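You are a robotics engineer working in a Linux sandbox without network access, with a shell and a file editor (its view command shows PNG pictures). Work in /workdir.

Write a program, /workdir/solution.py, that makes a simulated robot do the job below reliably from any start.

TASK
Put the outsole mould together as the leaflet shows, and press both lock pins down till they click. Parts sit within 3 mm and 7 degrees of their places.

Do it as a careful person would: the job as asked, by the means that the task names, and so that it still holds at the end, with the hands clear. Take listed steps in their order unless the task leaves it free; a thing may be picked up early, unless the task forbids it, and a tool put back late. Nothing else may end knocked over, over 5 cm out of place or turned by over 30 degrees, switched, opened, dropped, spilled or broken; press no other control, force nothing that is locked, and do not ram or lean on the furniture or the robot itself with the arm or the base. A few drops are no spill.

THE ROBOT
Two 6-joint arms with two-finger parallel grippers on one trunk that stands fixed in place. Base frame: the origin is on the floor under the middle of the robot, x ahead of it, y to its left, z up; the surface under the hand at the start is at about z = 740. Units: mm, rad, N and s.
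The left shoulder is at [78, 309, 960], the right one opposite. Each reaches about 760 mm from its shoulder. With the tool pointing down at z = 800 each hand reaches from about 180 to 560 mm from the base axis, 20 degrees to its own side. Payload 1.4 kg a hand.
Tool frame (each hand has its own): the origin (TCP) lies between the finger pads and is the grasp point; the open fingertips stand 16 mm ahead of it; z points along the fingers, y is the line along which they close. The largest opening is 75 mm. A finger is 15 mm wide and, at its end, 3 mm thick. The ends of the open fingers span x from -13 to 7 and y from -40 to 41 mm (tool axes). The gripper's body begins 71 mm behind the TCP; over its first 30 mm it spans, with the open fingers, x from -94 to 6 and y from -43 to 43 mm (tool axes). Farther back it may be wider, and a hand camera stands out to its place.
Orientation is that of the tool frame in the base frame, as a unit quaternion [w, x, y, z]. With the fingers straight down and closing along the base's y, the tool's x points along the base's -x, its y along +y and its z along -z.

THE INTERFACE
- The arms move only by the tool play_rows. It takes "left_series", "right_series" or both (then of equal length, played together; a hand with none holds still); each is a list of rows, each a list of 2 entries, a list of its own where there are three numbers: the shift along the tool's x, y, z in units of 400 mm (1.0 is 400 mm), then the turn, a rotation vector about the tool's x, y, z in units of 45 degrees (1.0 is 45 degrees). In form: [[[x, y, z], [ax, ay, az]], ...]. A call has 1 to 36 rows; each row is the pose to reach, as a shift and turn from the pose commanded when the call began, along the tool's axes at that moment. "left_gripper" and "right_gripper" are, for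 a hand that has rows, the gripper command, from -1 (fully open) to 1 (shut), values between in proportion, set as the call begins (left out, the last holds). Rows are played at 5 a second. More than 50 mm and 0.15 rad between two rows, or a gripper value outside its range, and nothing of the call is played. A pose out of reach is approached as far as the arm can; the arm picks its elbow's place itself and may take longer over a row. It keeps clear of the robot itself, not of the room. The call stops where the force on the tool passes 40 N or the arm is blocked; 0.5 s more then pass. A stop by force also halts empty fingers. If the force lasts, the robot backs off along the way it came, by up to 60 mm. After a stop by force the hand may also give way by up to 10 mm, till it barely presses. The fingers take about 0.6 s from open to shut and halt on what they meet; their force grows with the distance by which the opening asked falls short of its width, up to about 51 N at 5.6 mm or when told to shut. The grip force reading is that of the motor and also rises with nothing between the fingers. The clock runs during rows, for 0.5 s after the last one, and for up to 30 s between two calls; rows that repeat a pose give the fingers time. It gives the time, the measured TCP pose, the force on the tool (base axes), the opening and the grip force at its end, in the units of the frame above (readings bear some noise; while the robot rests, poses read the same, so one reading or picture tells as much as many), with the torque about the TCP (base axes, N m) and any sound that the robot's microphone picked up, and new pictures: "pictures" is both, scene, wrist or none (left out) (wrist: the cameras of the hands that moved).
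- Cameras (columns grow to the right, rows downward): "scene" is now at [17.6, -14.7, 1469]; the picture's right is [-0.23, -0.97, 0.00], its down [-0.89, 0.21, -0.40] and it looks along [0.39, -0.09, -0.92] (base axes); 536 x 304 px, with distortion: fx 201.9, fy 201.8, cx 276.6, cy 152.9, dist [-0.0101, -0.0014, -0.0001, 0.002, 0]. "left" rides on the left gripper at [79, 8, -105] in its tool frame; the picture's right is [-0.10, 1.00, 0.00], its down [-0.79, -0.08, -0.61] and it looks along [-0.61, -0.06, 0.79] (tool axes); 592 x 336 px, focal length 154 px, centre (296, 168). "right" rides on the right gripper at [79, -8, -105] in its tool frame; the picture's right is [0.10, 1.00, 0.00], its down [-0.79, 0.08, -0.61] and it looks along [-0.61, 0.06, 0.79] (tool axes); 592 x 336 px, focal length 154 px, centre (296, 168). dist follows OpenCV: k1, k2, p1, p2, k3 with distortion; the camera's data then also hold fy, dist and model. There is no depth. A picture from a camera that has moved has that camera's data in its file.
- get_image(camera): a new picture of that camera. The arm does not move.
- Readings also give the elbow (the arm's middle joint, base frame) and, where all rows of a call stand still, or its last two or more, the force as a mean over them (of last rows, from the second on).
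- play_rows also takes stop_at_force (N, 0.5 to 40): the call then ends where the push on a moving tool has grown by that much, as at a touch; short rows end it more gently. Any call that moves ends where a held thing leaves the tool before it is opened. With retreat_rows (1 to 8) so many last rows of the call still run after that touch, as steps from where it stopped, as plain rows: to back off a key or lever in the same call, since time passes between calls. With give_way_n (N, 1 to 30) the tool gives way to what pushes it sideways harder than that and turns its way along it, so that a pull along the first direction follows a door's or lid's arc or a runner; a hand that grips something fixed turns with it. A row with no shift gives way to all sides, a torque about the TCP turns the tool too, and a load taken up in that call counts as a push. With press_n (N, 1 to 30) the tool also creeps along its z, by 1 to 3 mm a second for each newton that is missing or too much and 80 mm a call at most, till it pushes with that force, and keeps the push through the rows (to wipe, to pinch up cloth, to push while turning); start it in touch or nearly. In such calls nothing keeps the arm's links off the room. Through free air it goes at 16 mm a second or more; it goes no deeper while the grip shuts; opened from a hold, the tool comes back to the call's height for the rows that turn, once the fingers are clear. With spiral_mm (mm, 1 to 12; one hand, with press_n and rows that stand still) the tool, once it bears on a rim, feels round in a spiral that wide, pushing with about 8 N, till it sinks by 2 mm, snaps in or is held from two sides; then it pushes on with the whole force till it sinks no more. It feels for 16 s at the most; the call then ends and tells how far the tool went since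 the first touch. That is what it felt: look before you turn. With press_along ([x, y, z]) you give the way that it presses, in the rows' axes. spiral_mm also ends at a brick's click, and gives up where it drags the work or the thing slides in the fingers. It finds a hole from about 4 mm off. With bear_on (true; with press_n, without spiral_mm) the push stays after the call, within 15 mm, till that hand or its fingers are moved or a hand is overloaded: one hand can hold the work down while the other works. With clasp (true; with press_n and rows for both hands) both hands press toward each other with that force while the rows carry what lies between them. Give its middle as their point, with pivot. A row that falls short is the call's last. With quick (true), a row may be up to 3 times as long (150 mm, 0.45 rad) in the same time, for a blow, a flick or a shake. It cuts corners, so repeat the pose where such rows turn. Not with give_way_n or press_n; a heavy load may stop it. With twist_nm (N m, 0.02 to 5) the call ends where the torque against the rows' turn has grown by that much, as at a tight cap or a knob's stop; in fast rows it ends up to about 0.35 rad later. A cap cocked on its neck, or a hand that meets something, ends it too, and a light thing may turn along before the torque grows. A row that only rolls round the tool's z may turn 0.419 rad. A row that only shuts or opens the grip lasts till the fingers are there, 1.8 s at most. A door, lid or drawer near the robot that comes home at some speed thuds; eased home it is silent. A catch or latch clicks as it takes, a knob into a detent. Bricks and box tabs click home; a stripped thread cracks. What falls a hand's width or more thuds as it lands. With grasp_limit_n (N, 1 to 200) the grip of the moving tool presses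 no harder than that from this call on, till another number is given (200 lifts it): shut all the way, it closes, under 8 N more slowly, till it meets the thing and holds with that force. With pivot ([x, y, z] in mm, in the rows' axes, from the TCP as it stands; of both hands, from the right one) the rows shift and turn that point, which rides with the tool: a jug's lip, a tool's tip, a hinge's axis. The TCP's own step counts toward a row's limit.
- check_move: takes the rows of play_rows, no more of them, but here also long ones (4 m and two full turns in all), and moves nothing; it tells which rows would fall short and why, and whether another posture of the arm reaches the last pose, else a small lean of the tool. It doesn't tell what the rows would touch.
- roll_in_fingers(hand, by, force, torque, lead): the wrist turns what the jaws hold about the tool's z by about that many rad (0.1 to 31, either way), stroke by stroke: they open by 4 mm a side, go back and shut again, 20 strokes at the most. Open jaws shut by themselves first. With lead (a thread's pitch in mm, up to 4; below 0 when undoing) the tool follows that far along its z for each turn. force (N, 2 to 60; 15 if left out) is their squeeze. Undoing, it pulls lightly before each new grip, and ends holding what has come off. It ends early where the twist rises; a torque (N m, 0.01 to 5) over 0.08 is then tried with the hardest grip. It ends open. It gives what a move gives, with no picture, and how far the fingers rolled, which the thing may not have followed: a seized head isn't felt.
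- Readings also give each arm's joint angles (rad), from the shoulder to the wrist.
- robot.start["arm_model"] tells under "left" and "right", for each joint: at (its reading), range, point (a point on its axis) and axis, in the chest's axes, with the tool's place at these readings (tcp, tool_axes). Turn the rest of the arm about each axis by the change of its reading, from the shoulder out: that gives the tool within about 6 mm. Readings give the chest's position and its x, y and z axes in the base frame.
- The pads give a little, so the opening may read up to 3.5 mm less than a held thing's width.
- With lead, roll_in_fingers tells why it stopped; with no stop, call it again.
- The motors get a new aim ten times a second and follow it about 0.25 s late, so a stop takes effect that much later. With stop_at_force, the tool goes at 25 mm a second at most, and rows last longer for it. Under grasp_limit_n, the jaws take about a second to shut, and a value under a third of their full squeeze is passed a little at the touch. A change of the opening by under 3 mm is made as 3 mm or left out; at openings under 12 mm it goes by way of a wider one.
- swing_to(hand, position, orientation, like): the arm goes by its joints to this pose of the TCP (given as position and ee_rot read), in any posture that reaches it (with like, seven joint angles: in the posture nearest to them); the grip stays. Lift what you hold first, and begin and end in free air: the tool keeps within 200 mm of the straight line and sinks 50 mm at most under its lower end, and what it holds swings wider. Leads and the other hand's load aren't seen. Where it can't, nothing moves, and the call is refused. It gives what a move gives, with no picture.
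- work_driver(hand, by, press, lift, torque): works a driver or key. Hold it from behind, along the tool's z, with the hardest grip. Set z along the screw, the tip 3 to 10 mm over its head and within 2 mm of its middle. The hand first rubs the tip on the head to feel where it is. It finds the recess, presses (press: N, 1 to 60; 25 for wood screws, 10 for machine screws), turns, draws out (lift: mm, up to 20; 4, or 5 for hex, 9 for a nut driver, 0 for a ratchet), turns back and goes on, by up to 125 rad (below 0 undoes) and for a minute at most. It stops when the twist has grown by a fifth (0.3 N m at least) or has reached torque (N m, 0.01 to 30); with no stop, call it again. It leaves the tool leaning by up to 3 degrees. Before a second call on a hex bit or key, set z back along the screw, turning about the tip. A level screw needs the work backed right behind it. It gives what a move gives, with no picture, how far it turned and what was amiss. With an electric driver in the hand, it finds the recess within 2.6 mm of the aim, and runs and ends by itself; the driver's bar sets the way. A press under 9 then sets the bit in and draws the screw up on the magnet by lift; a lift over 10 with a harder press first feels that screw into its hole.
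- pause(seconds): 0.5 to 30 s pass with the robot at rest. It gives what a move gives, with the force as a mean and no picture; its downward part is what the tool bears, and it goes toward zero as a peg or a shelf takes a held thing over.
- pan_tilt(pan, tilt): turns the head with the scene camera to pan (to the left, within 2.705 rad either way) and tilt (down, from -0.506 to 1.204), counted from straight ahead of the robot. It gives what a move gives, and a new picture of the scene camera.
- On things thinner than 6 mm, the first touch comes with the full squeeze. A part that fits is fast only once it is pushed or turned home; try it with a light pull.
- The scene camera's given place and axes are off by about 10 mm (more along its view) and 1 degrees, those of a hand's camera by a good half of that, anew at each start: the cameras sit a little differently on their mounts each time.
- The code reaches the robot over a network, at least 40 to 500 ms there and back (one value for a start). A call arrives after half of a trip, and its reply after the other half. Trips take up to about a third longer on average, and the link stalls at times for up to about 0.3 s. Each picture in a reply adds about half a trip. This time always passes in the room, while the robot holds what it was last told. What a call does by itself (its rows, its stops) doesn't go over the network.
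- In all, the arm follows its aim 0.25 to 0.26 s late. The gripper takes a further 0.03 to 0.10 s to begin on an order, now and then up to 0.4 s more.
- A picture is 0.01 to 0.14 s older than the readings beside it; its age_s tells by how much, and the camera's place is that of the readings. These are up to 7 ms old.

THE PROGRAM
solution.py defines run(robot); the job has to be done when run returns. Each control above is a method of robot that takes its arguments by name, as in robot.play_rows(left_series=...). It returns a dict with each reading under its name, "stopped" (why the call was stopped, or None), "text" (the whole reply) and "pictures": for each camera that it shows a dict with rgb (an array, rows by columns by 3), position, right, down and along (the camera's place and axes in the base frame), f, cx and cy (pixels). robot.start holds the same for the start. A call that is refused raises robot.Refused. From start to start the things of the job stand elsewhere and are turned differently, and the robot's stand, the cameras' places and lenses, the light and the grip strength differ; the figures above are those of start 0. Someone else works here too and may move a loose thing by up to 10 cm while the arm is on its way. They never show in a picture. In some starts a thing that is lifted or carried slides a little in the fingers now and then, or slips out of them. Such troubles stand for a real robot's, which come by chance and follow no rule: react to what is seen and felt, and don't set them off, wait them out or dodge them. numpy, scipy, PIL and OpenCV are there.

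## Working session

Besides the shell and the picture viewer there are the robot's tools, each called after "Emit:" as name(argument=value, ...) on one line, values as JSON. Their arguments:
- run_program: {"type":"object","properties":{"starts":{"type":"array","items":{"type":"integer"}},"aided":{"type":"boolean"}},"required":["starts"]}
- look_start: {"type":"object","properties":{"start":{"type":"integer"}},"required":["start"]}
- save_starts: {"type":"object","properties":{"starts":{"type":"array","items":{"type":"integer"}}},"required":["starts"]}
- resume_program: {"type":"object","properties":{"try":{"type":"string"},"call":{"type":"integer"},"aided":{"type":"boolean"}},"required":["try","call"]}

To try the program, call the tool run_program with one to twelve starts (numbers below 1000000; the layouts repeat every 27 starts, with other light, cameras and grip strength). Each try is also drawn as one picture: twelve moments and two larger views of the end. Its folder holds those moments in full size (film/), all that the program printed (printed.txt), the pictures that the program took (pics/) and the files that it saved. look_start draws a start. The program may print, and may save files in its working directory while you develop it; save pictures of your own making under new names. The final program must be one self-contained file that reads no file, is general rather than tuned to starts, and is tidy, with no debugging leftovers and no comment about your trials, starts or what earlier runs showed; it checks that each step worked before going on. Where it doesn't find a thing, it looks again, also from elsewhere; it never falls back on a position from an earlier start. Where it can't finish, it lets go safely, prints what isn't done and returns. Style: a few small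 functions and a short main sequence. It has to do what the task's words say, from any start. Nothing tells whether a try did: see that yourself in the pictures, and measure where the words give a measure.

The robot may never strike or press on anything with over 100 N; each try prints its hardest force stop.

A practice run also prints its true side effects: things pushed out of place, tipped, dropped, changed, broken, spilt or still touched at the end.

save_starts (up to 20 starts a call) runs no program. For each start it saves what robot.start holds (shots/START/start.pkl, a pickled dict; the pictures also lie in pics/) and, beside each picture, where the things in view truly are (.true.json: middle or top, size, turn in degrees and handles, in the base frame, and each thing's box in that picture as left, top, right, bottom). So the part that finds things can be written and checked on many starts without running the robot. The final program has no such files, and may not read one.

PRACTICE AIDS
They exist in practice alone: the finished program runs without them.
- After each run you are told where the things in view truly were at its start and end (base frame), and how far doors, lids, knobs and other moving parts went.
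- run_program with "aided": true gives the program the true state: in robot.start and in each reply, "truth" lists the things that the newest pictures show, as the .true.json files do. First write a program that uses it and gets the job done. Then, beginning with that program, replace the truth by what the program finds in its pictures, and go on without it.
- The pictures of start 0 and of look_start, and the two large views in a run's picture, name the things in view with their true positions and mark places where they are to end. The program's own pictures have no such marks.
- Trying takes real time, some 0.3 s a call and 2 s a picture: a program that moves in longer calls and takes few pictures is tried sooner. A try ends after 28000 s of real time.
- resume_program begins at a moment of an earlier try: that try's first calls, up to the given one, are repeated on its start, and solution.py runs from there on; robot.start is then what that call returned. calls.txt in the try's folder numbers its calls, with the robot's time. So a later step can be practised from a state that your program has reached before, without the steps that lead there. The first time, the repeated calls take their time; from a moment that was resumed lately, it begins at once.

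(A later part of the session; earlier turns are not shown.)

Emit:
run_program(starts=[28,30,32,34,36,39,40,41], aided=true)

```text
start 28: the program ran to its end; ended at 1873 s after 894 calls; force stops 0; side effects: none; picture: runs/083_start28/film.png
truly, at the start (base frame, mm): heel tread plate middle [483.0, -522.0, 752.0], turned -163.0 degrees; arch tread plate middle [670.0, -346.0, 747.0], turned 153.0 degrees; ball tread plate middle [452.0, -317.0, 747.0], turned -70.0 degrees; toe tread plate middle [579.0, -387.0, 747.0], turned -141.0 degrees; size stamp middle [574.0, -317.0, 750.0], turned -144.0 degrees; heel filler middle [497.0, -438.0, 745.0], turned -67.0 degrees; mould frame middle [438.0, -57.0, 751.0], turned -97.0 degrees; mould lid middle [502.0, 147.0, 755.0], turned 0.0 degrees; guide pin middle [617.0, 235.0, 782.0], turned -90.0 degrees; air vent middle [403.0, 235.0, 776.0], turned -90.0 degrees; guide pin middle [577.0, 235.0, 782.0], turned -90.0 degrees; air vent middle [369.0, 235.0, 776.0], turned -90.0 degrees; pouring bush middle [443.0, 235.0, 779.0], turned -90.0 degrees; lock pin middle [342.0, 310.0, 750.0], turned 171.0 degrees; lock pin middle [418.0, 282.0, 750.0], turned -134.0 degrees
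truly, at the end (base frame, mm): mould frame middle [546.0, -90.0, 779.0], turned -90.0 degrees; mould lid middle [546.0, -90.0, 805.0], turned -90.0 degrees; guide pin middle [547.0, 4.0, 780.0], turned -124.0 degrees; air vent middle [547.0, -148.0, 800.0], turned -133.0 degrees; guide pin middle [547.0, -184.0, 780.0], turned -101.0 degrees; air vent middle [547.0, -24.0, 800.0], turned -135.0 degrees; pouring bush middle [547.0, -54.0, 803.0], turned -119.0 degrees; lock pin middle [547.0, 29.0, 786.0], turned 161.0 degrees; lock pin middle [547.0, -209.0, 786.0], turned -147.0 degrees; yellow sandal middle [427.0, 495.0, 760.0], turned -5.0 degrees; shoe box right lid wing middle [381.0, 673.0, 741.0], turned to 0.0 degrees (shut 90.0, open 0.0); shoe box lid flap middle [502.0, 580.0, 741.0], turned to 0.0 degrees (shut 90.0, open 0.0); buckle pack middle [577.0, 495.0, 751.0], turned -82.0 degrees; shoe box lid middle [502.0, 676.0, 741.0], turned to 0.0 degrees (shut 90.0, open 0.0)
truly, parts that move: shoe box right lid wing turns from 90 (shut) to 0 (open) degrees: 0 at the start, 0 to 0 on the way, 0 at the end; shoe box lid flap turns from 90 (shut) to 0 (open) degrees: 0 at the start, 0 to 0 on the way, 0 at the end; shoe box lid turns from 90 (shut) to 0 (open) degrees: 0 at the start, 0 to 0 on the way, 0 at the end; shoe box right back ear turns from 90 (shut) to 0 (open) degrees: 0 at the start, 0 to 0 on the way, 0 at the end; shoe box left lid wing turns from 90 (shut) to 0 (open) degrees: 0 at the start, 0 to 0 on the way, 0 at the end

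start 30: the program ran to its end; ended at 2096 s after 1012 calls; force stops 0; side effects: none; picture: runs/083_start30/film.png
truly, at the start (base frame, mm): heel tread plate middle [488.0, -467.0, 752.0], turned 100.0 degrees; arch tread plate middle [397.0, -370.0, 747.0], turned -170.0 degrees; ball tread plate middle [498.0, -324.0, 747.0], turned 2.0 degrees; toe tread plate middle [617.0, -387.0, 747.0], turned 166.0 degrees; size stamp middle [517.0, -251.0, 750.0], turned 77.0 degrees; heel filler middle [574.0, -310.0, 745.0], turned -144.0 degrees; mould frame middle [484.0, -87.0, 751.0], turned -92.0 degrees; mould lid middle [540.0, 111.0, 755.0], turned 2.0 degrees; guide pin middle [667.0, 235.0, 782.0], turned -90.0 degrees; air vent middle [453.0, 235.0, 776.0], turned -90.0 degrees; guide pin middle [627.0, 235.0, 782.0], turned -90.0 degrees; air vent middle [419.0, 235.0, 776.0], turned -90.0 degrees; pouring bush middle [493.0, 235.0, 779.0], turned -90.0 degrees; lock pin middle [393.0, 29.0, 750.0], turned 109.0 degrees; lock pin middle [696.0, 323.0, 750.0], turned -152.0 degrees; yellow sandal middle [477.0, 495.0, 760.0], turned -5.0 degrees
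truly, at the end (base frame, mm): mould frame middle [597.0, -91.0, 779.0], turned -90.0 degrees; mould lid middle [597.0, -90.0, 805.0], turned -90.0 degrees; guide pin middle [597.0, 4.0, 780.0], turned -124.0 degrees; air vent middle [597.0, -149.0, 800.0], turned -134.0 degrees; guide pin middle [597.0, -184.0, 780.0], turned -124.0 degrees; air vent middle [598.0, -24.0, 800.0], turned -150.0 degrees; pouring bush middle [598.0, -55.0, 803.0], turned -120.0 degrees; lock pin middle [597.0, -209.0, 786.0], turned -170.0 degrees; lock pin middle [597.0, 29.0, 804.0], turned -168.0 degrees; yellow sandal middle [477.0, 495.0, 760.0], turned -5.0 degrees; shoe box right lid wing middle [431.0, 673.0, 741.0], turned to 0.0 degrees (shut 90.0, open 0.0); shoe box lid flap middle [552.0, 580.0, 741.0], turned to 0.0 degrees (shut 90.0, open 0.0); buckle pack middle [627.0, 495.0, 751.0], turned -82.0 degrees; shoe box lid middle [552.0, 676.0, 741.0], turned to 0.0 degrees (shut 90.0, open 0.0)
truly, parts that move: shoe box right lid wing turns from 90 (shut) to 0 (open) degrees: 0 at the start, 0 to 0 on the way, 0 at the end; shoe box lid flap turns from 90 (shut) to 0 (open) degrees: 0 at the start, 0 to 0 on the way, 0 at the end; shoe box lid turns from 90 (shut) to 0 (open) degrees: 0 at the start, 0 to 0 on the way, 0 at the end; shoe box left lid wing turns from 90 (shut) to 0 (open) degrees: 0 at the start, 0 to 0 on the way, 0 at the end; shoe box right back ear turns from 90 (shut) to 0 (open) degrees: 0 at the start, 0 to 0 on the way, 0 at the end
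Not finished, as a lock pin does not click. Not in place: nothing. Lock pins not pressed home: 1.

start 32: the program ran to its end; ended at 1909 s after 874 calls; force stops 0; side effects: none; picture: runs/083_start32/film.png
truly, at the start (base frame, mm): heel tread plate middle [554.0, -152.0, 752.0], turned -77.0 degrees; arch tread plate middle [379.0, -139.0, 747.0], turned -43.0 degrees; ball tread plate middle [691.0, -197.0, 747.0], turned -69.0 degrees; toe tread plate middle [376.0, -222.0, 747.0], turned -83.0 degrees; heel filler middle [508.0, -286.0, 745.0], turned 5.0 degrees; mould frame middle [368.0, 57.0, 751.0], turned -66.0 degrees; mould lid middle [459.0, 289.0, 755.0], turned -8.0 degrees; guide pin middle [567.0, 385.0, 782.0], turned -90.0 degrees; air vent middle [353.0, 385.0, 776.0], turned -90.0 degrees; guide pin middle [527.0, 385.0, 782.0], turned -90.0 degrees; air vent middle [319.0, 385.0, 776.0], turned -90.0 degrees; pouring bush middle [393.0, 385.0, 779.0], turned -90.0 degrees; lock pin middle [401.0, 482.0, 750.0], turned 102.0 degrees; lock pin middle [633.0, 388.0, 750.0], turned -54.0 degrees
truly, at the end (base frame, mm): mould frame middle [496.0, 60.0, 779.0], turned -90.0 degrees; mould lid middle [496.0, 60.0, 805.0], turned -90.0 degrees; guide pin middle [497.0, 154.0, 780.0], turned -124.0 degrees; air vent middle [496.0, 2.0, 800.0], turned -150.0 degrees; guide pin middle [497.0, -34.0, 780.0], turned -79.0 degrees; air vent middle [497.0, 126.0, 800.0], turned 151.0 degrees; pouring bush middle [497.0, 96.0, 803.0], turned -163.0 degrees; lock pin middle [497.0, 179.0, 786.0], turned -124.0 degrees; lock pin middle [497.0, -59.0, 786.0], turned -140.0 degrees; yellow sandal middle [377.0, 645.0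, 760.0], turned -5.0 degrees; buckle pack middle [527.0, 645.0, 751.0], turned -82.0 degrees; shoe box lid flap middle [452.0, 730.0, 741.0], turned to 0.0 degrees (shut 90.0, open 0.0); shoe box right lid wing middle [331.0, 823.0, 741.0], turned to 0.0 degrees (shut 90.0, open 0.0)
truly, parts that move: shoe box lid flap turns from 90 (shut) to 0 (open) degrees: 0 at the start, 0 to 0 on the way, 0 at the end; shoe box right lid wing turns from 90 (shut) to 0 (open) degrees: 0 at the start, 0 to 0 on the way, 0 at the end

start 34: the program ran to its end; ended at 2824 s after 1150 calls; force stops 0; side effects: none; picture: runs/083_start34/film.png
truly, at the start (base frame, mm): heel tread plate middle [669.0, -285.0, 752.0], turned 30.0 degrees; arch tread plate middle [520.0, -224.0, 747.0], turned 39.0 degrees; ball tread plate middle [259.0, -228.0, 747.0], turned 128.0 degrees; toe tread plate middle [436.0, -351.0, 747.0], turned 121.0 degrees; size stamp middle [424.0, -213.0, 750.0], turned 156.0 degrees; heel filler middle [331.0, -249.0, 745.0], turned 0.0 degrees; mould frame middle [290.0, 19.0, 751.0], turned 66.0 degrees; mould lid middle [375.0, 240.0, 755.0], turned 2.0 degrees; guide pin middle [517.0, 335.0, 782.0], turned -90.0 degrees; air vent middle [303.0, 335.0, 776.0], turned -90.0 degrees; guide pin middle [477.0, 335.0, 782.0], turned -90.0 degrees; air vent middle [269.0, 335.0, 776.0], turned -90.0 degrees; pouring bush middle [343.0, 335.0, 779.0], turned -90.0 degrees; lock pin middle [406.0, 454.0, 750.0], turned -96.0 degrees; lock pin middle [553.0, 418.0, 750.0], turned -57.0 degrees; mould leaflet middle [654.0, 56.0, 873.0], turned -86.0 degrees
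truly, at the end (base frame, mm): mould frame middle [446.0, 10.0, 779.0], turned -90.0 degrees; mould lid middle [446.0, 10.0, 805.0], turned -90.0 degrees; guide pin middle [447.0, 104.0, 780.0], turned -124.0 degrees; air vent middle [448.0, 76.0, 800.0], turned 78.0 degrees; guide pin middle [447.0, -84.0, 780.0], turned -147.0 degrees; air vent middle [447.0, -48.0, 800.0], turned 3.0 degrees; pouring bush middle [447.0, 46.0, 803.0], turned -170.0 degrees; lock pin middle [447.0, 129.0, 786.0], turned 86.0 degrees; lock pin middle [447.0, -109.0, 786.0], turned 150.0 degrees; yellow sandal middle [327.0, 595.0, 760.0], turned -5.0 degrees; buckle pack middle [477.0, 595.0, 751.0], turned -82.0 degrees; shoe box lid flap middle [402.0, 680.0, 741.0], turned to 0.0 degrees (shut 90.0, open 0.0); shoe box lid middle [402.0, 776.0, 741.0], turned to 0.0 degrees (shut 90.0, open 0.0)
truly, parts that move: shoe box right lid wing turns from 90 (shut) to 0 (open) degrees: 0 at the start, 0 to 0 on the way, 0 at the end; shoe box lid flap turns from 90 (shut) to 0 (open) degrees: 0 at the start, 0 to 0 on the way, 0 at the end; shoe box lid turns from 90 (shut) to 0 (open) degrees: 0 at the start, 0 to 0 on the way, 0 at the end

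start 36: the program ran to its end; ended at 1874 s after 835 calls; force stops 0; side effects: none; picture: runs/083_start36/film.png
truly, at the start (base frame, mm): heel tread plate middle [499.0, -316.0, 752.0], turned -119.0 degrees; arch tread plate middle [626.0, -303.0, 747.0], turned -26.0 degrees; ball tread plate middle [598.0, -213.0, 747.0], turned 155.0 degrees; toe tread plate middle [426.0, -215.0, 747.0], turned -171.0 degrees; heel filler middle [353.0, -169.0, 745.0], turned -159.0 degrees; mould frame middle [407.0, 10.0, 751.0], turned -90.0 degrees; mould lid middle [503.0, 221.0, 755.0], turned 5.0 degrees; guide pin middle [617.0, 335.0, 782.0], turned -90.0 degrees; air vent middle [403.0, 335.0, 776.0], turned -90.0 degrees; guide pin middle [577.0, 335.0, 782.0], turned -90.0 degrees; air vent middle [369.0, 335.0, 776.0], turned -90.0 degrees; pouring bush middle [443.0, 335.0, 779.0], turned -90.0 degrees; lock pin middle [477.0, 102.0, 750.0], turned 8.0 degrees; lock pin middle [324.0, 310.0, 750.0], turned 140.0 degrees; yellow sandal middle [427.0, 595.0, 760.0], turned -5.0 degrees; shoe box lid flap middle [502.0, 680.0, 741.0], turned to 0.0 degrees (shut 90.0, open 0.0)
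truly, at the end (base frame, mm): mould frame middle [547.0, 10.0, 779.0], turned -90.0 degrees; mould lid middle [546.0, 10.0, 805.0], turned -90.0 degrees; guide pin middle [547.0, 104.0, 780.0], turned -124.0 degrees; air vent middle [547.0, -48.0, 800.0], turned -120.0 degrees; guide pin middle [547.0, -84.0, 780.0], turned -124.0 degrees; air vent middle [547.0, 75.0, 800.0], turned -150.0 degrees; pouring bush middle [547.0, 46.0, 803.0], turned -150.0 degrees; lock pin middle [547.0, -109.0, 786.0], turned -51.0 degrees; lock pin middle [547.0, 129.0, 786.0], turned -126.0 degrees; yellow sandal middle [427.0, 595.0, 760.0], turned -5.0 degrees; shoe box lid flap middle [502.0, 680.0, 741.0], turned to 0.0 degrees (shut 90.0, open 0.0); buckle pack middle [577.0, 595.0, 751.0], turned -82.0 degrees; shoe box right lid wing middle [381.0, 773.0, 741.0], turned to 0.0 degrees (shut 90.0, open 0.0)
truly, parts that move: shoe box lid flap turns from 90 (shut) to 0 (open) degrees: 0 at the start, 0 to 0 on the way, 0 at the end; shoe box right lid wing turns from 90 (shut) to 0 (open) degrees: 0 at the start, 0 to 0 on the way, 0 at the end

start 39: the program ran to its end; ended at 2785 s after 1263 calls; force stops 1, the hardest at 42 N; side effects: none; picture: runs/083_start39/film.png
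truly, at the start (base frame, mm): heel tread plate middle [645.0, -183.0, 752.0], turned 101.0 degrees; arch tread plate middle [553.0, -162.0, 747.0], turned -21.0 degrees; ball tread plate middle [642.0, 41.0, 747.0], turned 75.0 degrees; toe tread plate middle [473.0, -168.0, 747.0], turned -172.0 degrees; size stamp middle [570.0, -261.0, 750.0], turned -20.0 degrees; heel filler middle [630.0, -289.0, 745.0], turned -98.0 degrees; mould frame middle [443.0, 56.0, 751.0], turned 95.0 degrees; mould lid middle [536.0, 306.0, 755.0], turned -11.0 degrees; guide pin middle [617.0, 435.0, 782.0], turned -90.0 degrees; air vent middle [403.0, 435.0, 776.0], turned -90.0 degrees; guide pin middle [577.0, 435.0, 782.0], turned -90.0 degrees; air vent middle [369.0, 435.0, 776.0], turned -90.0 degrees; pouring bush middle [443.0, 435.0, 779.0], turned -90.0 degrees; lock pin middle [340.0, 123.0, 750.0], turned -110.0 degrees; lock pin middle [350.0, 277.0, 750.0], turned 102.0 degrees; yellow sandal middle [427.0, 695.0, 760.0], turned -5.0 degrees
truly, at the end (base frame, mm): mould frame middle [547.0, 110.0, 779.0], turned -90.0 degrees; mould lid middle [547.0, 110.0, 805.0], turned -90.0 degrees; guide pin middle [547.0, 204.0, 780.0], turned -101.0 degrees; air vent middle [547.0, 176.0, 800.0], turned -127.0 degrees; guide pin middle [547.0, 16.0, 780.0], turned -124.0 degrees; air vent middle [547.0, 52.0, 800.0], turned 161.0 degrees; pouring bush middle [547.0, 146.0, 803.0], turned 180.0 degrees; lock pin middle [547.0, -9.0, 788.0], turned 169.0 degrees; lock pin middle [547.0, 229.0, 786.0], turned 168.0 degrees; yellow sandal middle [427.0, 695.0, 760.0], turned -5.0 degrees

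start 40: the program ran to its end; ended at 1817 s after 888 calls; force stops 0; side effects: none; picture: runs/083_start40/film.png
truly, at the start (base frame, mm): heel tread plate middle [601.0, -267.0, 752.0], turned -9.0 degrees; arch tread plate middle [470.0, -154.0, 747.0], turned 35.0 degrees; ball tread plate middle [393.0, -174.0, 747.0], turned 27.0 degrees; toe tread plate middle [587.0, -328.0, 747.0], turned -85.0 degrees; size stamp middle [420.0, -373.0, 750.0], turned -57.0 degrees; heel filler middle [533.0, -230.0, 745.0], turned -147.0 degrees; mould frame middle [304.0, 60.0, 751.0], turned -108.0 degrees; mould lid middle [436.0, 503.0, 755.0], turned 169.0 degrees; guide pin middle [517.0, 385.0, 782.0], turned -90.0 degrees; air vent middle [303.0, 385.0, 776.0], turned -90.0 degrees; guide pin middle [477.0, 385.0, 782.0], turned -90.0 degrees; air vent middle [269.0, 385.0, 776.0], turned -90.0 degrees; pouring bush middle [343.0, 385.0, 779.0], turned -90.0 degrees; lock pin middle [246.0, 510.0, 750.0], turned -167.0 degrees; lock pin middle [607.0, 339.0, 750.0], turned 18.0 degrees; yellow sandal middle [327.0, 645.0, 760.0], turned -5.0 degrees
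truly, at the end (base frame, mm): mould frame middle [446.0, 60.0, 779.0], turned -90.0 degrees; mould lid middle [446.0, 60.0, 805.0], turned -90.0 degrees; guide pin middle [447.0, 154.0, 780.0], turned -124.0 degrees; air vent middle [447.0, 2.0, 800.0], turned 179.0 degrees; guide pin middle [447.0, -34.0, 780.0], turned -146.0 degrees; air vent middle [446.0, 126.0, 800.0], turned -45.0 degrees; pouring bush middle [446.0, 96.0, 803.0], turned 180.0 degrees; lock pin middle [447.0, 179.0, 786.0], turned 152.0 degrees; lock pin middle [447.0, -59.0, 786.0], turned 146.0 degrees; yellow sandal middle [327.0, 645.0, 760.0], turned -5.0 degrees; buckle pack middle [477.0, 645.0, 751.0], turned -82.0 degrees; shoe box right lid wing middle [281.0, 823.0, 741.0], turned to 0.0 degrees (shut 90.0, open 0.0)
truly, parts that move: shoe box right lid wing turns from 90 (shut) to 0 (open) degrees: 0 at the start, 0 to 0 on the way, 0 at the end

start 41: the program ran to its end; ended at 2365 s after 973 calls; force stops 0; side effects: none; picture: runs/083_start41/film.png
truly, at the start (base frame, mm): heel tread plate middle [378.0, -275.0, 752.0], turned 41.0 degrees; arch tread plate middle [460.0, -122.0, 747.0], turned -156.0 degrees; ball tread plate middle [527.0, -187.0, 747.0], turned -165.0 degrees; toe tread plate middle [617.0, -355.0, 747.0], turned -85.0 degrees; size stamp middle [470.0, -232.0, 750.0], turned -168.0 degrees; heel filler middle [662.0, 129.0, 745.0], turned 74.0 degrees; mould frame middle [424.0, 81.0, 751.0], turned -100.0 degrees; mould lid middle [526.0, 306.0, 755.0], turned 3.0 degrees; air vent middle [403.0, 385.0, 776.0], turned -90.0 degrees; air vent middle [369.0, 385.0, 776.0], turned -90.0 degrees; pouring bush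 middle [443.0, 385.0, 779.0], turned -90.0 degrees; lock pin middle [733.0, 386.0, 750.0], turned -66.0 degrees; lock pin middle [446.0, 439.0, 750.0], turned -51.0 degrees
truly, at the end (base frame, mm): mould frame middle [547.0, 60.0, 779.0], turned -90.0 degrees; mould lid middle [547.0, 60.0, 805.0], turned -90.0 degrees; guide pin middle [547.0, 154.0, 780.0], turned -124.0 degrees; air vent middle [548.0, 2.0, 800.0], turned -134.0 degrees; guide pin middle [547.0, -34.0, 780.0], turned -146.0 degrees; air vent middle [546.0, 127.0, 800.0], turned -163.0 degrees; pouring bush middle [547.0, 96.0, 803.0], turned -164.0 degrees; lock pin middle [547.0, -59.0, 786.0], turned -166.0 degrees; lock pin middle [547.0, 179.0, 786.0], turned 154.0 degrees; yellow sandal middle [427.0, 645.0, 760.0], turned -5.0 degrees; buckle pack middle [577.0, 645.0, 751.0], turned -82.0 degrees
truly, parts that move: shoe box lid flap turns from 90 (shut) to 0 (open) degrees: 0 at the start, 0 to 0 on the way, 0 at the end; shoe box right lid wing turns from 90 (shut) to 0 (open) degrees: 0 at the start, 0 to 0 on the way, 0 at the end; shoe box lid turns from 90 (shut) to 0 (open) degrees: 0 at the start, 0 to 0 on the way, 0 at the end; shoe box left lid wing turns from 90 (shut) to 0 (open) degrees: 0 at the start, 0 to 0 on the way, 0 at the end
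```

```bash
cd /workdir; python3 an.py 083_start28 083_start30 083_start32 083_start34 083_start36 083_start39 083_start40 083_start41 | fold -w 250
```

```text
## 083_start28

43:0 stamp rc4w11p25/25 ok | 75:1 arch rc11w43p45/45 slid@89 ok | 106:2 heel rc9w43p35/35 ok | 143:3 toe rc6w32p25/25 ok | 181:4 ball rc9w58p-15/-15 ok | 222:5 filler rc5w24p30/30 x@248 ok | 275:6 guide pin lc11w10p55/55 ok | 308:7 guide pin lc5w10p3
5/35 slid@329 ok | 347:8 frame rc7w7p20/20 ok | 383:9 lid lc7w12p10/10>T rc4w36p25/25 ok | 461:10 bush lc6w24p40/40 G(-93,0,40)t2  | 509:11 vent rc8w13p45/45 V(59,1,60)t1y-133 G(95,-0,40)t1  | 545:12 vent lc7w13p40/40 G(-93,0,40)t2 V(-66,1,61)t2y-135
  | 607:13 lock pin lc16w7p5/5>T rc9w20p-35/56 slid@654 V(59,1,60)t0y-133 G(95,-0,40)t1 L(119,-0,53)t1  | 679:14 lock pin lc16w20p-5/-5>T lc8w20p-35/56 slid@718 slid@723 slid@727 slid@755 G(-94,0,40)t0 V(-66,1,60)t0y-135 L(-118,0,46)t1  | 799:mend (s
nap) pressed@827 True  V(58,-0,60)t0y-133 G(94,-0,40)t0 L(119,-0,16)t1  STOP@844 <845 the left arm fell short: stopped in row 4 (left hand> pressed@848 False  G(-94,0,40)t1 V(-66,1,60)t0y-135 L(-118,1,33)t2  STOP@863 <864 the left arm fell short: sto
pped in row 4 (left hand> pressed@867 False  G(-94,0,40)t1 V(-66,1,60)t0y-135 L(-119,1,33)t2  (snap) pressed@884 True  G(-94,0,40)t0 V(-66,0,60)t0y-135 L(-119,0,16)t1  | 884:mend
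## 083_start30

60:0 stamp rc5w11p30/30 ok | 95:1 arch rc7w37p30/30 ok | 159:2 heel rc14w43p45/45 ok | 239:3 toe rc14w57p40/40 <252 the toe is not between the fingers> rc14w32p50/50 slid@275 ok | 293:4 ball rc16w34p-5/-5>T rc10w58p35/35 ok | 367:5 filler rc6w24p35/3
5 ok | 413:6 guide pin lc13w10p45/45 slid@429 ok rc6w10p39/40 slid@478 ok | 484:7 guide pin lc7w10p45/45 slid@497 slid@499 ok | 519:8 frame rc9w7p35/35 ok | 558:9 lid lc12w12p40/40>T slid@576 rc5w36p35/35 ok | 629:10 bush lc9w24p50/50 G(-93,-1,40)t2 
 | 665:11 vent rc9w13p50/50 V(59,-1,60)t0y-135 G(95,-1,40)t2  | 707:12 vent rc8w13p45/46 G(-93,-1,40)t3 V(-65,-2,60)t2y-150  | 750:13 lock pin rc14w20p10/10>T rc8w20p-35/56 slid@805 slid@810 V(59,-1,60)t0y-134 G(95,-1,40)t2 L(120,-1,53)t1  | 842:14 l
ock pin lc29w7p50/50>T rc8w20p-35/56 slid@887 slid@892 G(-94,1,40)t1 V(-65,1,60)t0y-151 L(-118,2,52)t0  | 936:mend (snap) pressed@962 True  V(59,-0,60)t0y-135 G(94,-0,40)t0 L(119,-0,16)t1  STOP@974 <975 the left arm fell short: stopped in row 4 (left
 hand> pressed@978 False  G(-94,0,40)t0 V(-66,1,60)t0y-150 L(-119,0,34)t1  STOP@990 <991 the left arm fell short: stopped in row 4 (left hand> pressed@994 False  G(-94,0,40)t0 V(-66,1,60)t0y-150 L(-119,1,34)t1  STOP@1004 <1005 the left arm fell short
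: stopped in row 4 (left hand> pressed@1008 False  G(-94,0,40)t0 V(-66,1,60)t0y-150 L(-119,0,34)t0  <1008 a lock pin does not click>
## 083_start32

67:0 stamp rc6w11p40/40 ok | 102:1 arch rc6w37p35/35 ok | 140:2 heel rc11w43p40/40 ok | 188:3 toe rc5w32p20/20 ok | 224:4 ball rc16w34p45/45>T rc7w58p25/25 ok | 289:5 filler rc6w24p35/35 ok | 331:6 guide pin lc5w10p35/35 STOP@342 <343 the left arm fe
ll short: stopped in row 5 (left hand> lc5w10p30/30 ok | 387:7 guide pin lc4w10p25/25 ok | 420:8 frame rc7w7p25/25 ok | 464:9 lid lc6w36p25/25 ok | 513:10 bush lc4w24p20/20 G(-94,0,40)t1  | 553:11 vent lc5w13p25/25 V(58,-1,60)t1y-150 G(94,-0,40)t1  |
 591:12 vent lc4w13p20/20 G(-94,0,40)t1 V(-67,1,61)t2y150  | 629:13 lock pin lc20w20p45/45>T rc8w20p-35/56 slid@673 slid@678 slid@682 V(58,-0,60)t0y-150 G(94,-0,40)t0 L(119,-0,52)t1  | 730:14 lock pin lc14w20p10/10>T rc8w20p-35/56 slid@775 G(-94,0,40
)t0 V(-67,1,60)t0y151 L(-119,0,51)t1  | 813:mend (snap) pressed@846 True  V(58,-1,60)t0y-150 G(94,-0,40)t0 L(119,-0,16)t1  (snap) pressed@865 True  G(-94,0,40)t0 V(-66,0,60)t0y151 L(-119,0,16)t0  | 865:mend
## 083_start34

58:0 stamp rc3w11p20/20 ok | 92:1 arch rc11w37p10/10 ok | 127:2 heel rc16w43p45/45>T lc6w43p5/5 ok | 198:3 toe rc8w57p10/10 ok | 239:4 ball rc10w34p-15/-15>T rc5w59p15/15 ok | 305:5 filler rc5w24p25/25 ok | 341:6 guide pin lc4w10p30/30 ok | 373:7 gui
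de pin lc2w10p15/15 ok | 405:8 frame lc9w7p10/10 ok | 439:9 lid lc4w12p20/20 ok | 491:10 bush lc3w24p15/15 G(-94,0,40)t2  | 549:11 vent lc5w13p25/25 V(57,-1,61)t0y165 G(94,-0,40)t1  | 585:12 vent lc4w13p10/10 G(-95,0,40)t2 V(-67,1,61)t1y119  | 628:13
 lock pin lc14w20p15/15>T rc14w20p-30/61 slid@715 V(58,-1,60)t0y165 G(94,-0,40)t0 L(120,-1,54)t1  | 749:14 lock pin lc14w20p10/10>T rc11w20p-25/66 slid@803 G(-94,0,40)t0 L(-120,0,53)t2  | 839:mend UNSEATED@848 | 848:11 vent lc24w13p22/25>T rc12w13p-2
3/66 V(75,3,65)t68y-86 G(94,-0,40)t0 V(58,1,61)t0y3 L(119,-0,35)t0  UNSEATED@939 | 939:12 vent DRAG@963 rc22w13p0/0>T <972 the vent is not where it was> DRAG@985 rc23w13p15/15>T <994 the vent is not where it was> rc27w13p40/40>T lc22w13p-4/-5>T lc24w
13p-24/66 G(-94,0,40)t0 V(-66,1,61)t3y78 L(-119,1,43)t1  (snap) pressed@1114 True  G(94,-0,40)t0 V(58,-0,60)t0y3 L(119,-0,16)t1  (snap) pressed@1143 True  G(-94,0,40)t0 V(-66,1,60)t0y78 L(-119,0,16)t0  | 1143:mend
## 083_start36

50:0 stamp rc15w11p45/45 ok | 91:1 arch rc10w37p40/40 ok | 129:2 heel rc11w43p45/45 ok | 166:3 toe rc8w32p25/25 ok | 205:4 ball rc9w58p35/35 ok | 253:5 filler lc5w24p25/25 ok | 296:6 guide pin lc6w10p45/45 ok | 329:7 guide pin lc4w10p30/30 slid@345 o
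k | 361:8 frame rc8w7p30/30 ok | 399:9 lid lc10w12p50/50 ok | 454:10 bush lc5w24p30/30 G(-94,0,40)t0  | 492:11 vent lc6w13p40/40 V(58,-0,61)t1y-120 G(94,-0,40)t0  | 531:12 vent lc5w13p30/30 G(-94,0,40)t0 V(-65,1,60)t0y-151  | 570:13 lock pin DRAG@572
 lc14w20p5/5>T rc8w20p-35/56 slid@624 V(58,-0,60)t0y-120 G(94,-0,40)t0 L(120,-0,51)t0  | 663:14 lock pin lc15w20p5/5>T slid@681 rc8w20p-35/56 slid@703 slid@714 slid@729 G(-94,0,40)t0 V(-65,1,60)t0y-151 L(-119,-1,52)t1  | 772:mend (snap) pressed@799 T
rue  V(58,-0,60)t0y-120 G(94,-0,40)t0 L(119,-0,16)t1  (snap) pressed@826 True  G(-94,0,40)t0 V(-65,0,60)t0y-150 L(-119,0,16)t0  | 826:mend
## 083_start39

72:0 stamp rc7w11p45/45 ok | 107:1 arch rc10w37p15/15>T lc5w37p20/20 ok | 171:2 heel rc14w44p35/35>T lc7w43p-10/-10 ok | 232:3 toe lc10w32p40/40 slid@260 ok | 269:4 ball lc20w34p40/40>T slid@285 lc10w59p-20/-20 ok | 332:5 filler rc10w24p50/50 ok | 37
0:6 guide pin lc4w10p30/30 slid@384 ok | 405:7 guide pin lc5w10p35/35 slid@430 ok | 436:8 frame lc11w7p0/0 ok | 472:9 lid lc5w36p25/25 ok | 521:10 bush lc4w24p25/25 G(-95,0,40)t2  | 560:11 vent lc4w13p25/25 V(57,-1,61)t1y-150 G(93,-1,40)t3  | 597:12 
vent lc4w13p20/20 G(-94,0,40)t2 V(-67,-1,63)t1y180  | 645:13 lock pin lc12w20p-25/66 V(57,1,60)t0y-150 G(94,-0,40)t1 L(120,1,53)t3  | 706:14 lock pin lc11w20p-25/66 G(-94,0,40)t0 L(-119,0,52)t0  | 783:mend UNSEATED@791 | 791:11 vent lc4w13p25/26 G(94
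,-0,40)t0 V(58,-0,60)t1y161 L(117,2,43)t6  UNSEATED@857 | 857:12 vent lc11w13p61/-10 <891 something is in the way of the left hand> rc27w13p40/50>T lc27w13p-25/66 x@1043 x@1058 slid@1063 x@1072 x@1086 x@1104 slid@1109 STOP@1117 <1118 the left arm fel
l short: stopped in row 4 (left hand> slid@1127 lc26w13p-25/66 G(-94,1,40)t1 V(-66,1,61)t3y-127 L(-120,3,37)t7  STOP@1205 <1206 the right arm fell short: stopped in row 4 (right ha> pressed@1209 False  G(94,-0,40)t2 V(57,1,60)t0y161 L(119,1,34)t2  ST
OP@1230 <1231 the right arm fell short: stopped in row 4 (right ha> pressed@1234 True  G(94,-0,40)t0 V(59,-0,60)t0y161 L(119,-0,18)t1  (snap) pressed@1256 True  G(-94,0,40)t0 V(-66,0,60)t0y-127 L(-119,0,16)t2  | 1256:mend
## 083_start40

40:0 stamp rc4w11p25/25 ok | 75:1 arch rc10w37p25/25 ok | 115:2 heel rc12w43p30/30>T lc6w43p-5/-5 ok | 177:3 toe rc6w32p25/25 ok | 216:4 ball rc10w59p0/0>T lc6w59p10/10 ok | 286:5 filler rc6w24p30/30 ok | 322:6 guide pin lc3w10p20/20 ok | 353:7 guide
 pin lc2w10p10/10 ok | 387:8 frame lc6w59p10/10 ok | 423:9 lid lc8w12p-10/-10 ok | 482:10 bush lc3w24p5/5 G(-94,0,40)t0  | 565:11 vent lc4w13p15/15 V(59,1,62)t1y180 G(94,-0,40)t0  | 603:12 vent lc4w13p-5/-5 <631 the right hand has no free way> G(-94,
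0,40)t0 V(-66,-1,60)t1y-45  | 669:13 lock pin lc18w20p-5/-5>T lc7w20p-35/56 slid@714 slid@719 slid@724 V(58,-0,60)t0y179 G(94,-0,40)t0 L(120,-1,52)t1  | 762:14 lock pin lc14w20p-5/-5>T lc8w20p-35/56 slid@801 slid@809 G(-94,0,40)t0 V(-66,-1,60)t0y-45 
L(-119,0,52)t3  | 837:mend (snap) pressed@861 True  V(58,-0,60)t0y179 G(94,-0,40)t0 L(119,-0,16)t0  (snap) pressed@879 True  G(-94,0,40)t0 V(-66,-1,60)t0y-45 L(-119,0,16)t1  | 879:mend
## 083_start41

74:0 stamp rc7w11p40/40 ok | 108:1 arch lc6w37p40/40 ok | 186:2 heel rc13w43p0/0>T lc8w43p30/30 ok | 247:3 toe rc7w32p35/35 ok | 305:4 ball rc11w58p45/45 ok | 344:5 filler lc12w24p35/35 ok | 378:6 guide pin lc5w10p40/40 ok | 409:7 guide pin lc4w10p35
/35 ok | 441:8 frame rc10w7p40/40 ok | 479:9 lid lc8w36p30/30 ok | 528:10 bush lc5w24p31/30 G(-94,0,40)t1  | 568:11 vent lc5w13p35/35 V(57,-1,61)t1y-135 G(94,-1,40)t3  | 605:12 vent lc5w13p25/25 G(-94,0,40)t2 V(-67,-2,61)t1y-164  | 662:13 lock pin lc
19w20p50/50>T rc8w20p-35/56 slid@706 slid@711 slid@722 slid@733 slid@765 V(59,-0,60)t0y-134 G(94,-0,40)t0 L(120,-1,52)t1  | 774:14 lock pin lc16w7p0/0>T lc12w20p-25/66 slid@834 slid@853 G(-94,0,40)t0 V(-66,0,60)t0y-164 L(-119,0,53)t1  | 900:mend STOP
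@923 <924 the right arm fell short: stopped in row 4 (right ha> pressed@927 False  V(58,1,60)t0y-135 G(94,-0,40)t1 L(119,1,34)t2  STOP@942 (snap) <943 the right arm fell short: stopped in row 4 (right ha> pressed@946 True  V(58,-0,60)t0y-135 G(94,-0,
40)t0 L(119,-0,16)t0  (snap) pressed@965 True  G(-94,0,40)t0 V(-67,-1,60)t0y-163 L(-119,0,16)t1  | 965:mend
```

```bash
cd /workdir; awk -F'[][]' '$2>=936 && $2<=1010' runs/083_start30/out.txt | cut -c1-260
```

```text
[936] look l [-144. -19. 172.] inn [0. 1.3 -1.2] bas64 ven97 bus82 gui55 fra4 lid56 loc26 q3 -0.3 | 
[936] == seated True lock pin [-118.1 0.9 44.3] yaw -0.2 up [0.4 -0.6] true err [-0.1 -0.4 -1.7] yaw -79 tilt 1
[936] ===== done lock pin [-118.1 0.9 44.3] yaw -0.2 up [0.4 -0.6] true err [-0.1 -0.4 -1.7] yaw -79 tilt 1
[936] ===== mend
[938] look l [-53. -25. 136.] inn [-1.4 0.9 -0.7] bas67 ven93 ven84 bus87 gui60 gui82 fra4 lid55 loc48 loc61 q3 -0.4 | 
[938] == seated True bush [-35.3 -0.1 50.8] yaw 0.2 up [0.3 0.5] true err [-0.5 -1. 0.8] yaw -31 tilt 0
[941] look r [54. 16. 113.] inn [-2.3 0. 0.3] bas96 rac83 ven100 ven100 bus81 gui63 gui40 fra7 lid69 loc19 loc74 q3 -0.2 | 
[941] == seated True vent [58.4 -0.9 50.9] yaw 0.0 up [0.1 -0.6] true err [-0.8 -1. 0.9] yaw -45 tilt 0
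[943] look r [-58. -15. 135.] inn [0.7 0.5 0.2] bas94 rac87 ven100 ven94 bus95 gui62 fra6 lid59 loc54 q3 -0.3 | 
[943] == seated True vent [-65.8 0.1 51.3] yaw 0.3 up [0.3 -0.5] true err [-1. -1. 1.3] yaw -61 tilt 0
[943] == press lock pin [119.2 -0.1 42.4] yaw 0.8 up [2.4 -4.6] true err [-0.7 -0.5 4.3] yaw -84 tilt 5
[946] look r [120. -0. 143.] inn [0.6 -0.9 -1. ] bas87 rac80 ven94 ven98 bus66 gui90 fra11 lid66 loc74 q3 -0.5 | 
[947]  glide err [-1.5 -1.1 -2.6] [-0.3 0. 0.2] F [-1.5 5.1 0.6] T [121.4 -8.9 124.1]
[948]  glide err [-0.6 -0.9 -0.2] [-0.1 0.1 -0.1] F [-0.2 -0.7 -1.4] T [122.3 -8.7 126.5]
[949]  glide err [0.2 -1.4 -1.1] [-0.3 -0.2 0. ] F [0.7 -5.1 -0.2] T [123.1 -9.2 125.6]
[950]  glide err [0.1 -1. -1. ] [-0.2 -0.1 0. ] F [1.6 -5.4 -0.2] T [123. -8.7 125.7]
[951] look r [123. -8. 126.] inn [-0.5 0.3 0.7] bas91 rac84 ven90 ven99 bus78 gui92 fra7 lid69 loc59 q3 -0.4 | 
[952]  urge lag [0.7 -0.8 0.3] [-0.2 -0.1 -0. ] F [-0.3 1. 1.3] T [123.7 -8.9 118.9] V(59,-0,60)t0y-135 G(94,-0,40)t1 L(121,-2,39)t5 
[953]  urge lag [0.2 -1.7 -2.8] [-0.4 -0. 0.1] F [1.3 -9.7 2.3] T [123.2 -9.7 116.1] V(59,-0,60)t0y-135 G(94,-0,40)t1 L(121,-2,39)t6 
[954]  urge lag [0.5 -4.5 -7.5] [-1.3 -0.2 -0.1] F [0.3 -2.1 6.5] T [123.5 -12.6 108.6] V(59,-0,60)t0y-135 G(94,-0,40)t1 L(119,-0,33)t0 
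[955]  urge lag [1.1 -3.8 -1.2] [-0.7 -0.1 -0.1] F [-0.9 1.5 7.8] T [124.1 -11.8 107.3] V(59,-0,60)t0y-135 G(94,-0,40)t1 L(119,-0,33)t0 
[956]  urge lag [0.9 -1.9 -0.9] [-0.6 -0.2 -0.1] F [0.8 -0.6 12.4] T [123.8 -9.9 106.5] V(59,-0,60)t0y-135 G(94,-0,40)t0 L(119,1,33)t2 
[957]  urge lag [1. -4.2 -4.9] [-0.8 -0.3 0.2] F [0.3 1. 12.1] T [124. -12.3 101.6] V(59,-0,60)t0y-135 G(94,-0,40)t0 L(120,-0,28)t1 
[958] SOUND heard: snap
[958]  urge lag [0.6 -5.1 -13.2] [-1.8 -0.3 0.2] F [0.4 -6.5 15.9] T [123.6 -13.1 88.3] V(59,-0,60)t0y-135 G(94,-0,40)t0 L(119,-0,16)t1 
[959]  urge lag [-0.2 0.5 3.2] [0.2 -0. -0.1] F [1.3 -1.2 4.2] T [123.4 -12.6 91.5] V(59,-0,60)t0y-135 G(94,-0,40)t0 L(119,-0,16)t1 
[961]  glide err [0. -0.6 -0. ] [-0.3 -0.1 0.1] F [-0.5 -2.7 -2.3] T [123. -8.6 132.5]
[962] look r [124. -9. 132.] inn [0.5 -0.1 -0.7] bas90 rac84 ven84 ven95 bus80 gui87 fra10 lid69 loc97 q3 -0.4 | 
[962] == pressed True lock pin [119.3 -3. 16.2] yaw 0.1 up [0.4 -0.5] true err [0.2 -3.2 1.2] yaw -80 tilt 1 V(59,-0,60)t0y-135 G(94,-0,40)t0 L(119,-0,16)t1 
[962] == press lock pin [-119.4 1.2 45.6] yaw -0.5 up [0.1 -0.7] true err [-0.7 -3.1 3.6] yaw -79 tilt 8
[966] look l [-121. -6. 141.] inn [1.6 -0.7 0.4] bas68 rac83 ven98 ven73 bus83 gui88 fra13 lid55 loc30 q3 -0.4 | 
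[967]  glide err [1.5 -1.4 0.7] [-0.1 0. -0.3] F [0.6 -0.7 0.9] T [-121.6 -5.5 129.3]
[968]  glide err [0.2 -0. 0.1] [0. -0. -0.1] F [-1.3 -1.8 -0.1] T [-123. -4.1 128.7]
[969] look l [-124. -4. 129.] inn [-0.8 0.3 0.5] bas69 rac77 ven100 ven81 bus86 gui81 fra15 lid59 loc34 q3 -0.4 | 
[970]  urge lag [0.4 1.1 0.1] [0.2 -0.3 0.1] F [-0.2 -0.7 2.9] T [-122.9 -2.9 120.6] G(-94,0,40)t1 V(-65,1,60)t0y-150 L(-119,3,43)t6 
[971]  urge lag [-1. -1.8 -1.4] [-0.8 0.3 0.1] F [-3.6 -8.3 2.4] T [-124.4 -5.7 119.2] G(-94,0,40)t0 V(-66,1,60)t0y-150 L(-120,1,43)t2 
[972]  urge lag [0.8 0.8 -1.7] [0.4 -0.2 -0. ] F [-1.3 -2.8 4.8] T [-122.6 -3.1 117.6] G(-94,0,40)t0 V(-66,1,60)t0y-150 L(-119,2,42)t4 
[973]  urge lag [1.5 1.7 -1.5] [0.1 -0.3 -0.1] F [1.1 2.5 8.6] T [-121.9 -2.2 116.1] G(-94,0,40)t0 V(-66,1,60)t0y-150 L(-119,3,41)t5 
[974] STOPPED stopped in row 4 (left hand): the arm was blocked (hand on something outside); the commanded pose is now the measured one
[975] TROUBLE the left arm fell short: stopped in row 4 (left hand): the arm was blocked (hand on something outside); the commanded pose is now the measured one
[977]  glide err [-0.1 -0.6 -6.8] [-0.5 0.1 0. ] F [-0.1 0.3 -2.5] T [-123.5 -4.6 124.5]
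[978] look l [-125. -4. 125.] inn [-1.4 -0.1 -1.7] bas66 rac84 ven87 ven82 bus89 gui65 fra14 lid58 loc37 q3 -0.4 | 
[978] == pressed False lock pin [-119.3 1.5 34.5] yaw 0.1 up [0.9 -0.5] true err [-0.1 1.3 1.5] yaw -79 tilt 1 G(-94,0,40)t0 V(-66,1,60)t0y-150 L(-119,0,34)t1 
[978] == press lock pin [-119.3 1.5 34.5] yaw 0.1 up [0.9 -0.5] true err [-0.1 1.3 1.5] yaw -79 tilt 1
[981] look l [-123. -3. 133.] inn [1.5 0.1 1.7] bas68 rac82 ven94 ven83 bus82 gui58 fra13 lid57 loc26 q3 -0.4 | 
[982]  glide err [-0.8 -0.7 -0.6] [0.1 -0.1 -0. ] F [-0.3 1. 1.1] T [-121.7 -4.7 117. ]
[983]  glide err [-1.5 -2. -5.4] [-0.6 0.3 -0. ] F [-3.5 -6.7 0.2] T [-122.3 -6. 112.2]
[984]  glide err [-0.1 0.4 -0. ] [-0.2 0.1 0.2] F [1.9 5.2 -1.7] T [-121. -3.5 117.6]
[985] look l [-121. -4. 116.] inn [-1. -0.3 -1.3] bas60 rac86 ven93 ven87 bus84 gui97 fra21 lid66 loc38 q3 -0.4 | 
[986]  urge lag [0. 0.7 0.4] [-0.1 0.1 0. ] F [0.5 2.5 1.8] T [-120.5 -2.8 109.6] G(-94,0,40)t0 V(-66,1,60)t0y-150 L(-119,0,34)t1 
[987]  urge lag [0.3 0.3 0.9] [0.1 -0.1 -0.1] F [-0.1 -1. 2.2] T [-120.3 -3.2 110.5] G(-94,0,40)t0 V(-66,1,60)t0y-150 L(-119,0,34)t1 
[988]  urge lag [0.2 -1.1 -1.7] [-0.6 0.2 -0.1] F [-4.6 -7.4 5.8] T [-120.3 -4.6 108.8] G(-94,0,40)t0 V(-66,1,60)t0y-150 L(-119,0,34)t1 
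[989]  urge lag [0.5 -1.3 -0.9] [-0.3 -0.2 -0. ] F [1.9 3.6 7.6] T [-120. -4.8 107.9] G(-94,0,40)t0 V(-66,1,60)t0y-150 L(-119,0,34)t1 
[990] STOPPED stopped in row 4 (left hand): the arm was blocked (hand on something outside); the commanded pose is now the measured one
[991] TROUBLE the left arm fell short: stopped in row 4 (left hand): the arm was blocked (hand on something outside); the commanded pose is now the measured one
[993]  glide err [0.4 1.1 -1. ] [0.1 -0. 0. ] F [-0.9 -0.4 -2.5] T [-120.2 -2.4 130.2]
[994] look l [-119. -2. 131.] inn [0.8 -0.1 0.3] bas63 rac85 ven95 ven81 bus84 gui50 fra17 lid57 loc64 q3 -0.4 | 
[994] == pressed False lock pin [-117.8 1.1 34.7] yaw 0.2 up [-1.7 -3.5] true err [0. -1.9 1.7] yaw -78 tilt 1 G(-94,0,40)t0 V(-66,1,60)t0y-150 L(-119,1,34)t1 
[994] == press lock pin [-117.8 1.1 34.7] yaw 0.2 up [-1.7 -3.5] true err [0. -1.9 1.7] yaw -78 tilt 1
[997] look l [-122. -8. 133.] inn [0. 0.1 0.1] bas63 rac84 ven97 ven87 bus87 gui51 fra13 lid60 loc70 q3 -0.4 | 
[998]  glide err [0.5 0.1 -1.2] [-0.1 0.1 -0. ] F [-2.3 -2.2 0.3] T [-122.3 -8.9 117.1]
[999] look l [-122. -8. 118.] inn [-0.2 0.5 0.7] bas62 rac85 ven88 ven67 bus89 gui83 fra20 lid67 loc43 q3 -0.4 | 
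[1000]  urge lag [0.6 1.8 1.3] [0.4 -0.1 0. ] F [1.4 2.8 2.2] T [-122.1 -7. 111.6] G(-94,0,40)t0 V(-66,1,60)t0y-150 L(-119,1,34)t1 
[1001]  urge lag [-0.4 -0.9 -0.7] [-0.1 -0. -0. ] F [0. 0.1 2.1] T [-123.1 -9.7 110.9] G(-94,0,40)t0 V(-66,1,60)t0y-150 L(-119,0,34)t1 
[1002]  urge lag [1. -1.7 -1. ] [-0.6 -0.1 -0.1] F [-1.3 -0.8 6.9] T [-121.7 -10.5 109.9] G(-94,0,40)t0 V(-66,1,60)t0y-150 L(-119,0,34)t1 
[1003]  urge lag [-0.3 -1.3 -0.9] [-0.5 -0.1 -0. ] F [1. 0.3 8.3] T [-123.1 -10.1 109. ] G(-94,0,40)t0 V(-66,1,60)t0y-150 L(-119,0,34)t1 
[1004] STOPPED stopped in row 4 (left hand): the arm was blocked (hand on something outside); the commanded pose is now the measured one
[1005] TROUBLE the left arm fell short: stopped in row 4 (left hand): the arm was blocked (hand on something outside); the commanded pose is now the measured one
[1007]  glide err [0.5 0.4 -2.8] [-0.1 -0. -0.1] F [-0.4 -0.4 -2.6] T [-122.2 -8.4 128.5]
[1008] look l [-122. -9. 128.] inn [0. -0.6 -0.6] bas64 rac82 ven91 ven74 bus90 gui79 fra12 lid61 loc57 q3 -0.4 | 
[1008] == pressed False lock pin [-117. 2.2 34.2] yaw 0.3 up [-1.9 -3.7] true err [0.7 0.2 1.2] yaw -78 tilt 0 G(-94,0,40)t0 V(-66,1,60)t0y-150 L(-119,0,34)t0 
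[1008] TROUBLE a lock pin does not click
[1008] == recover 0.0
```

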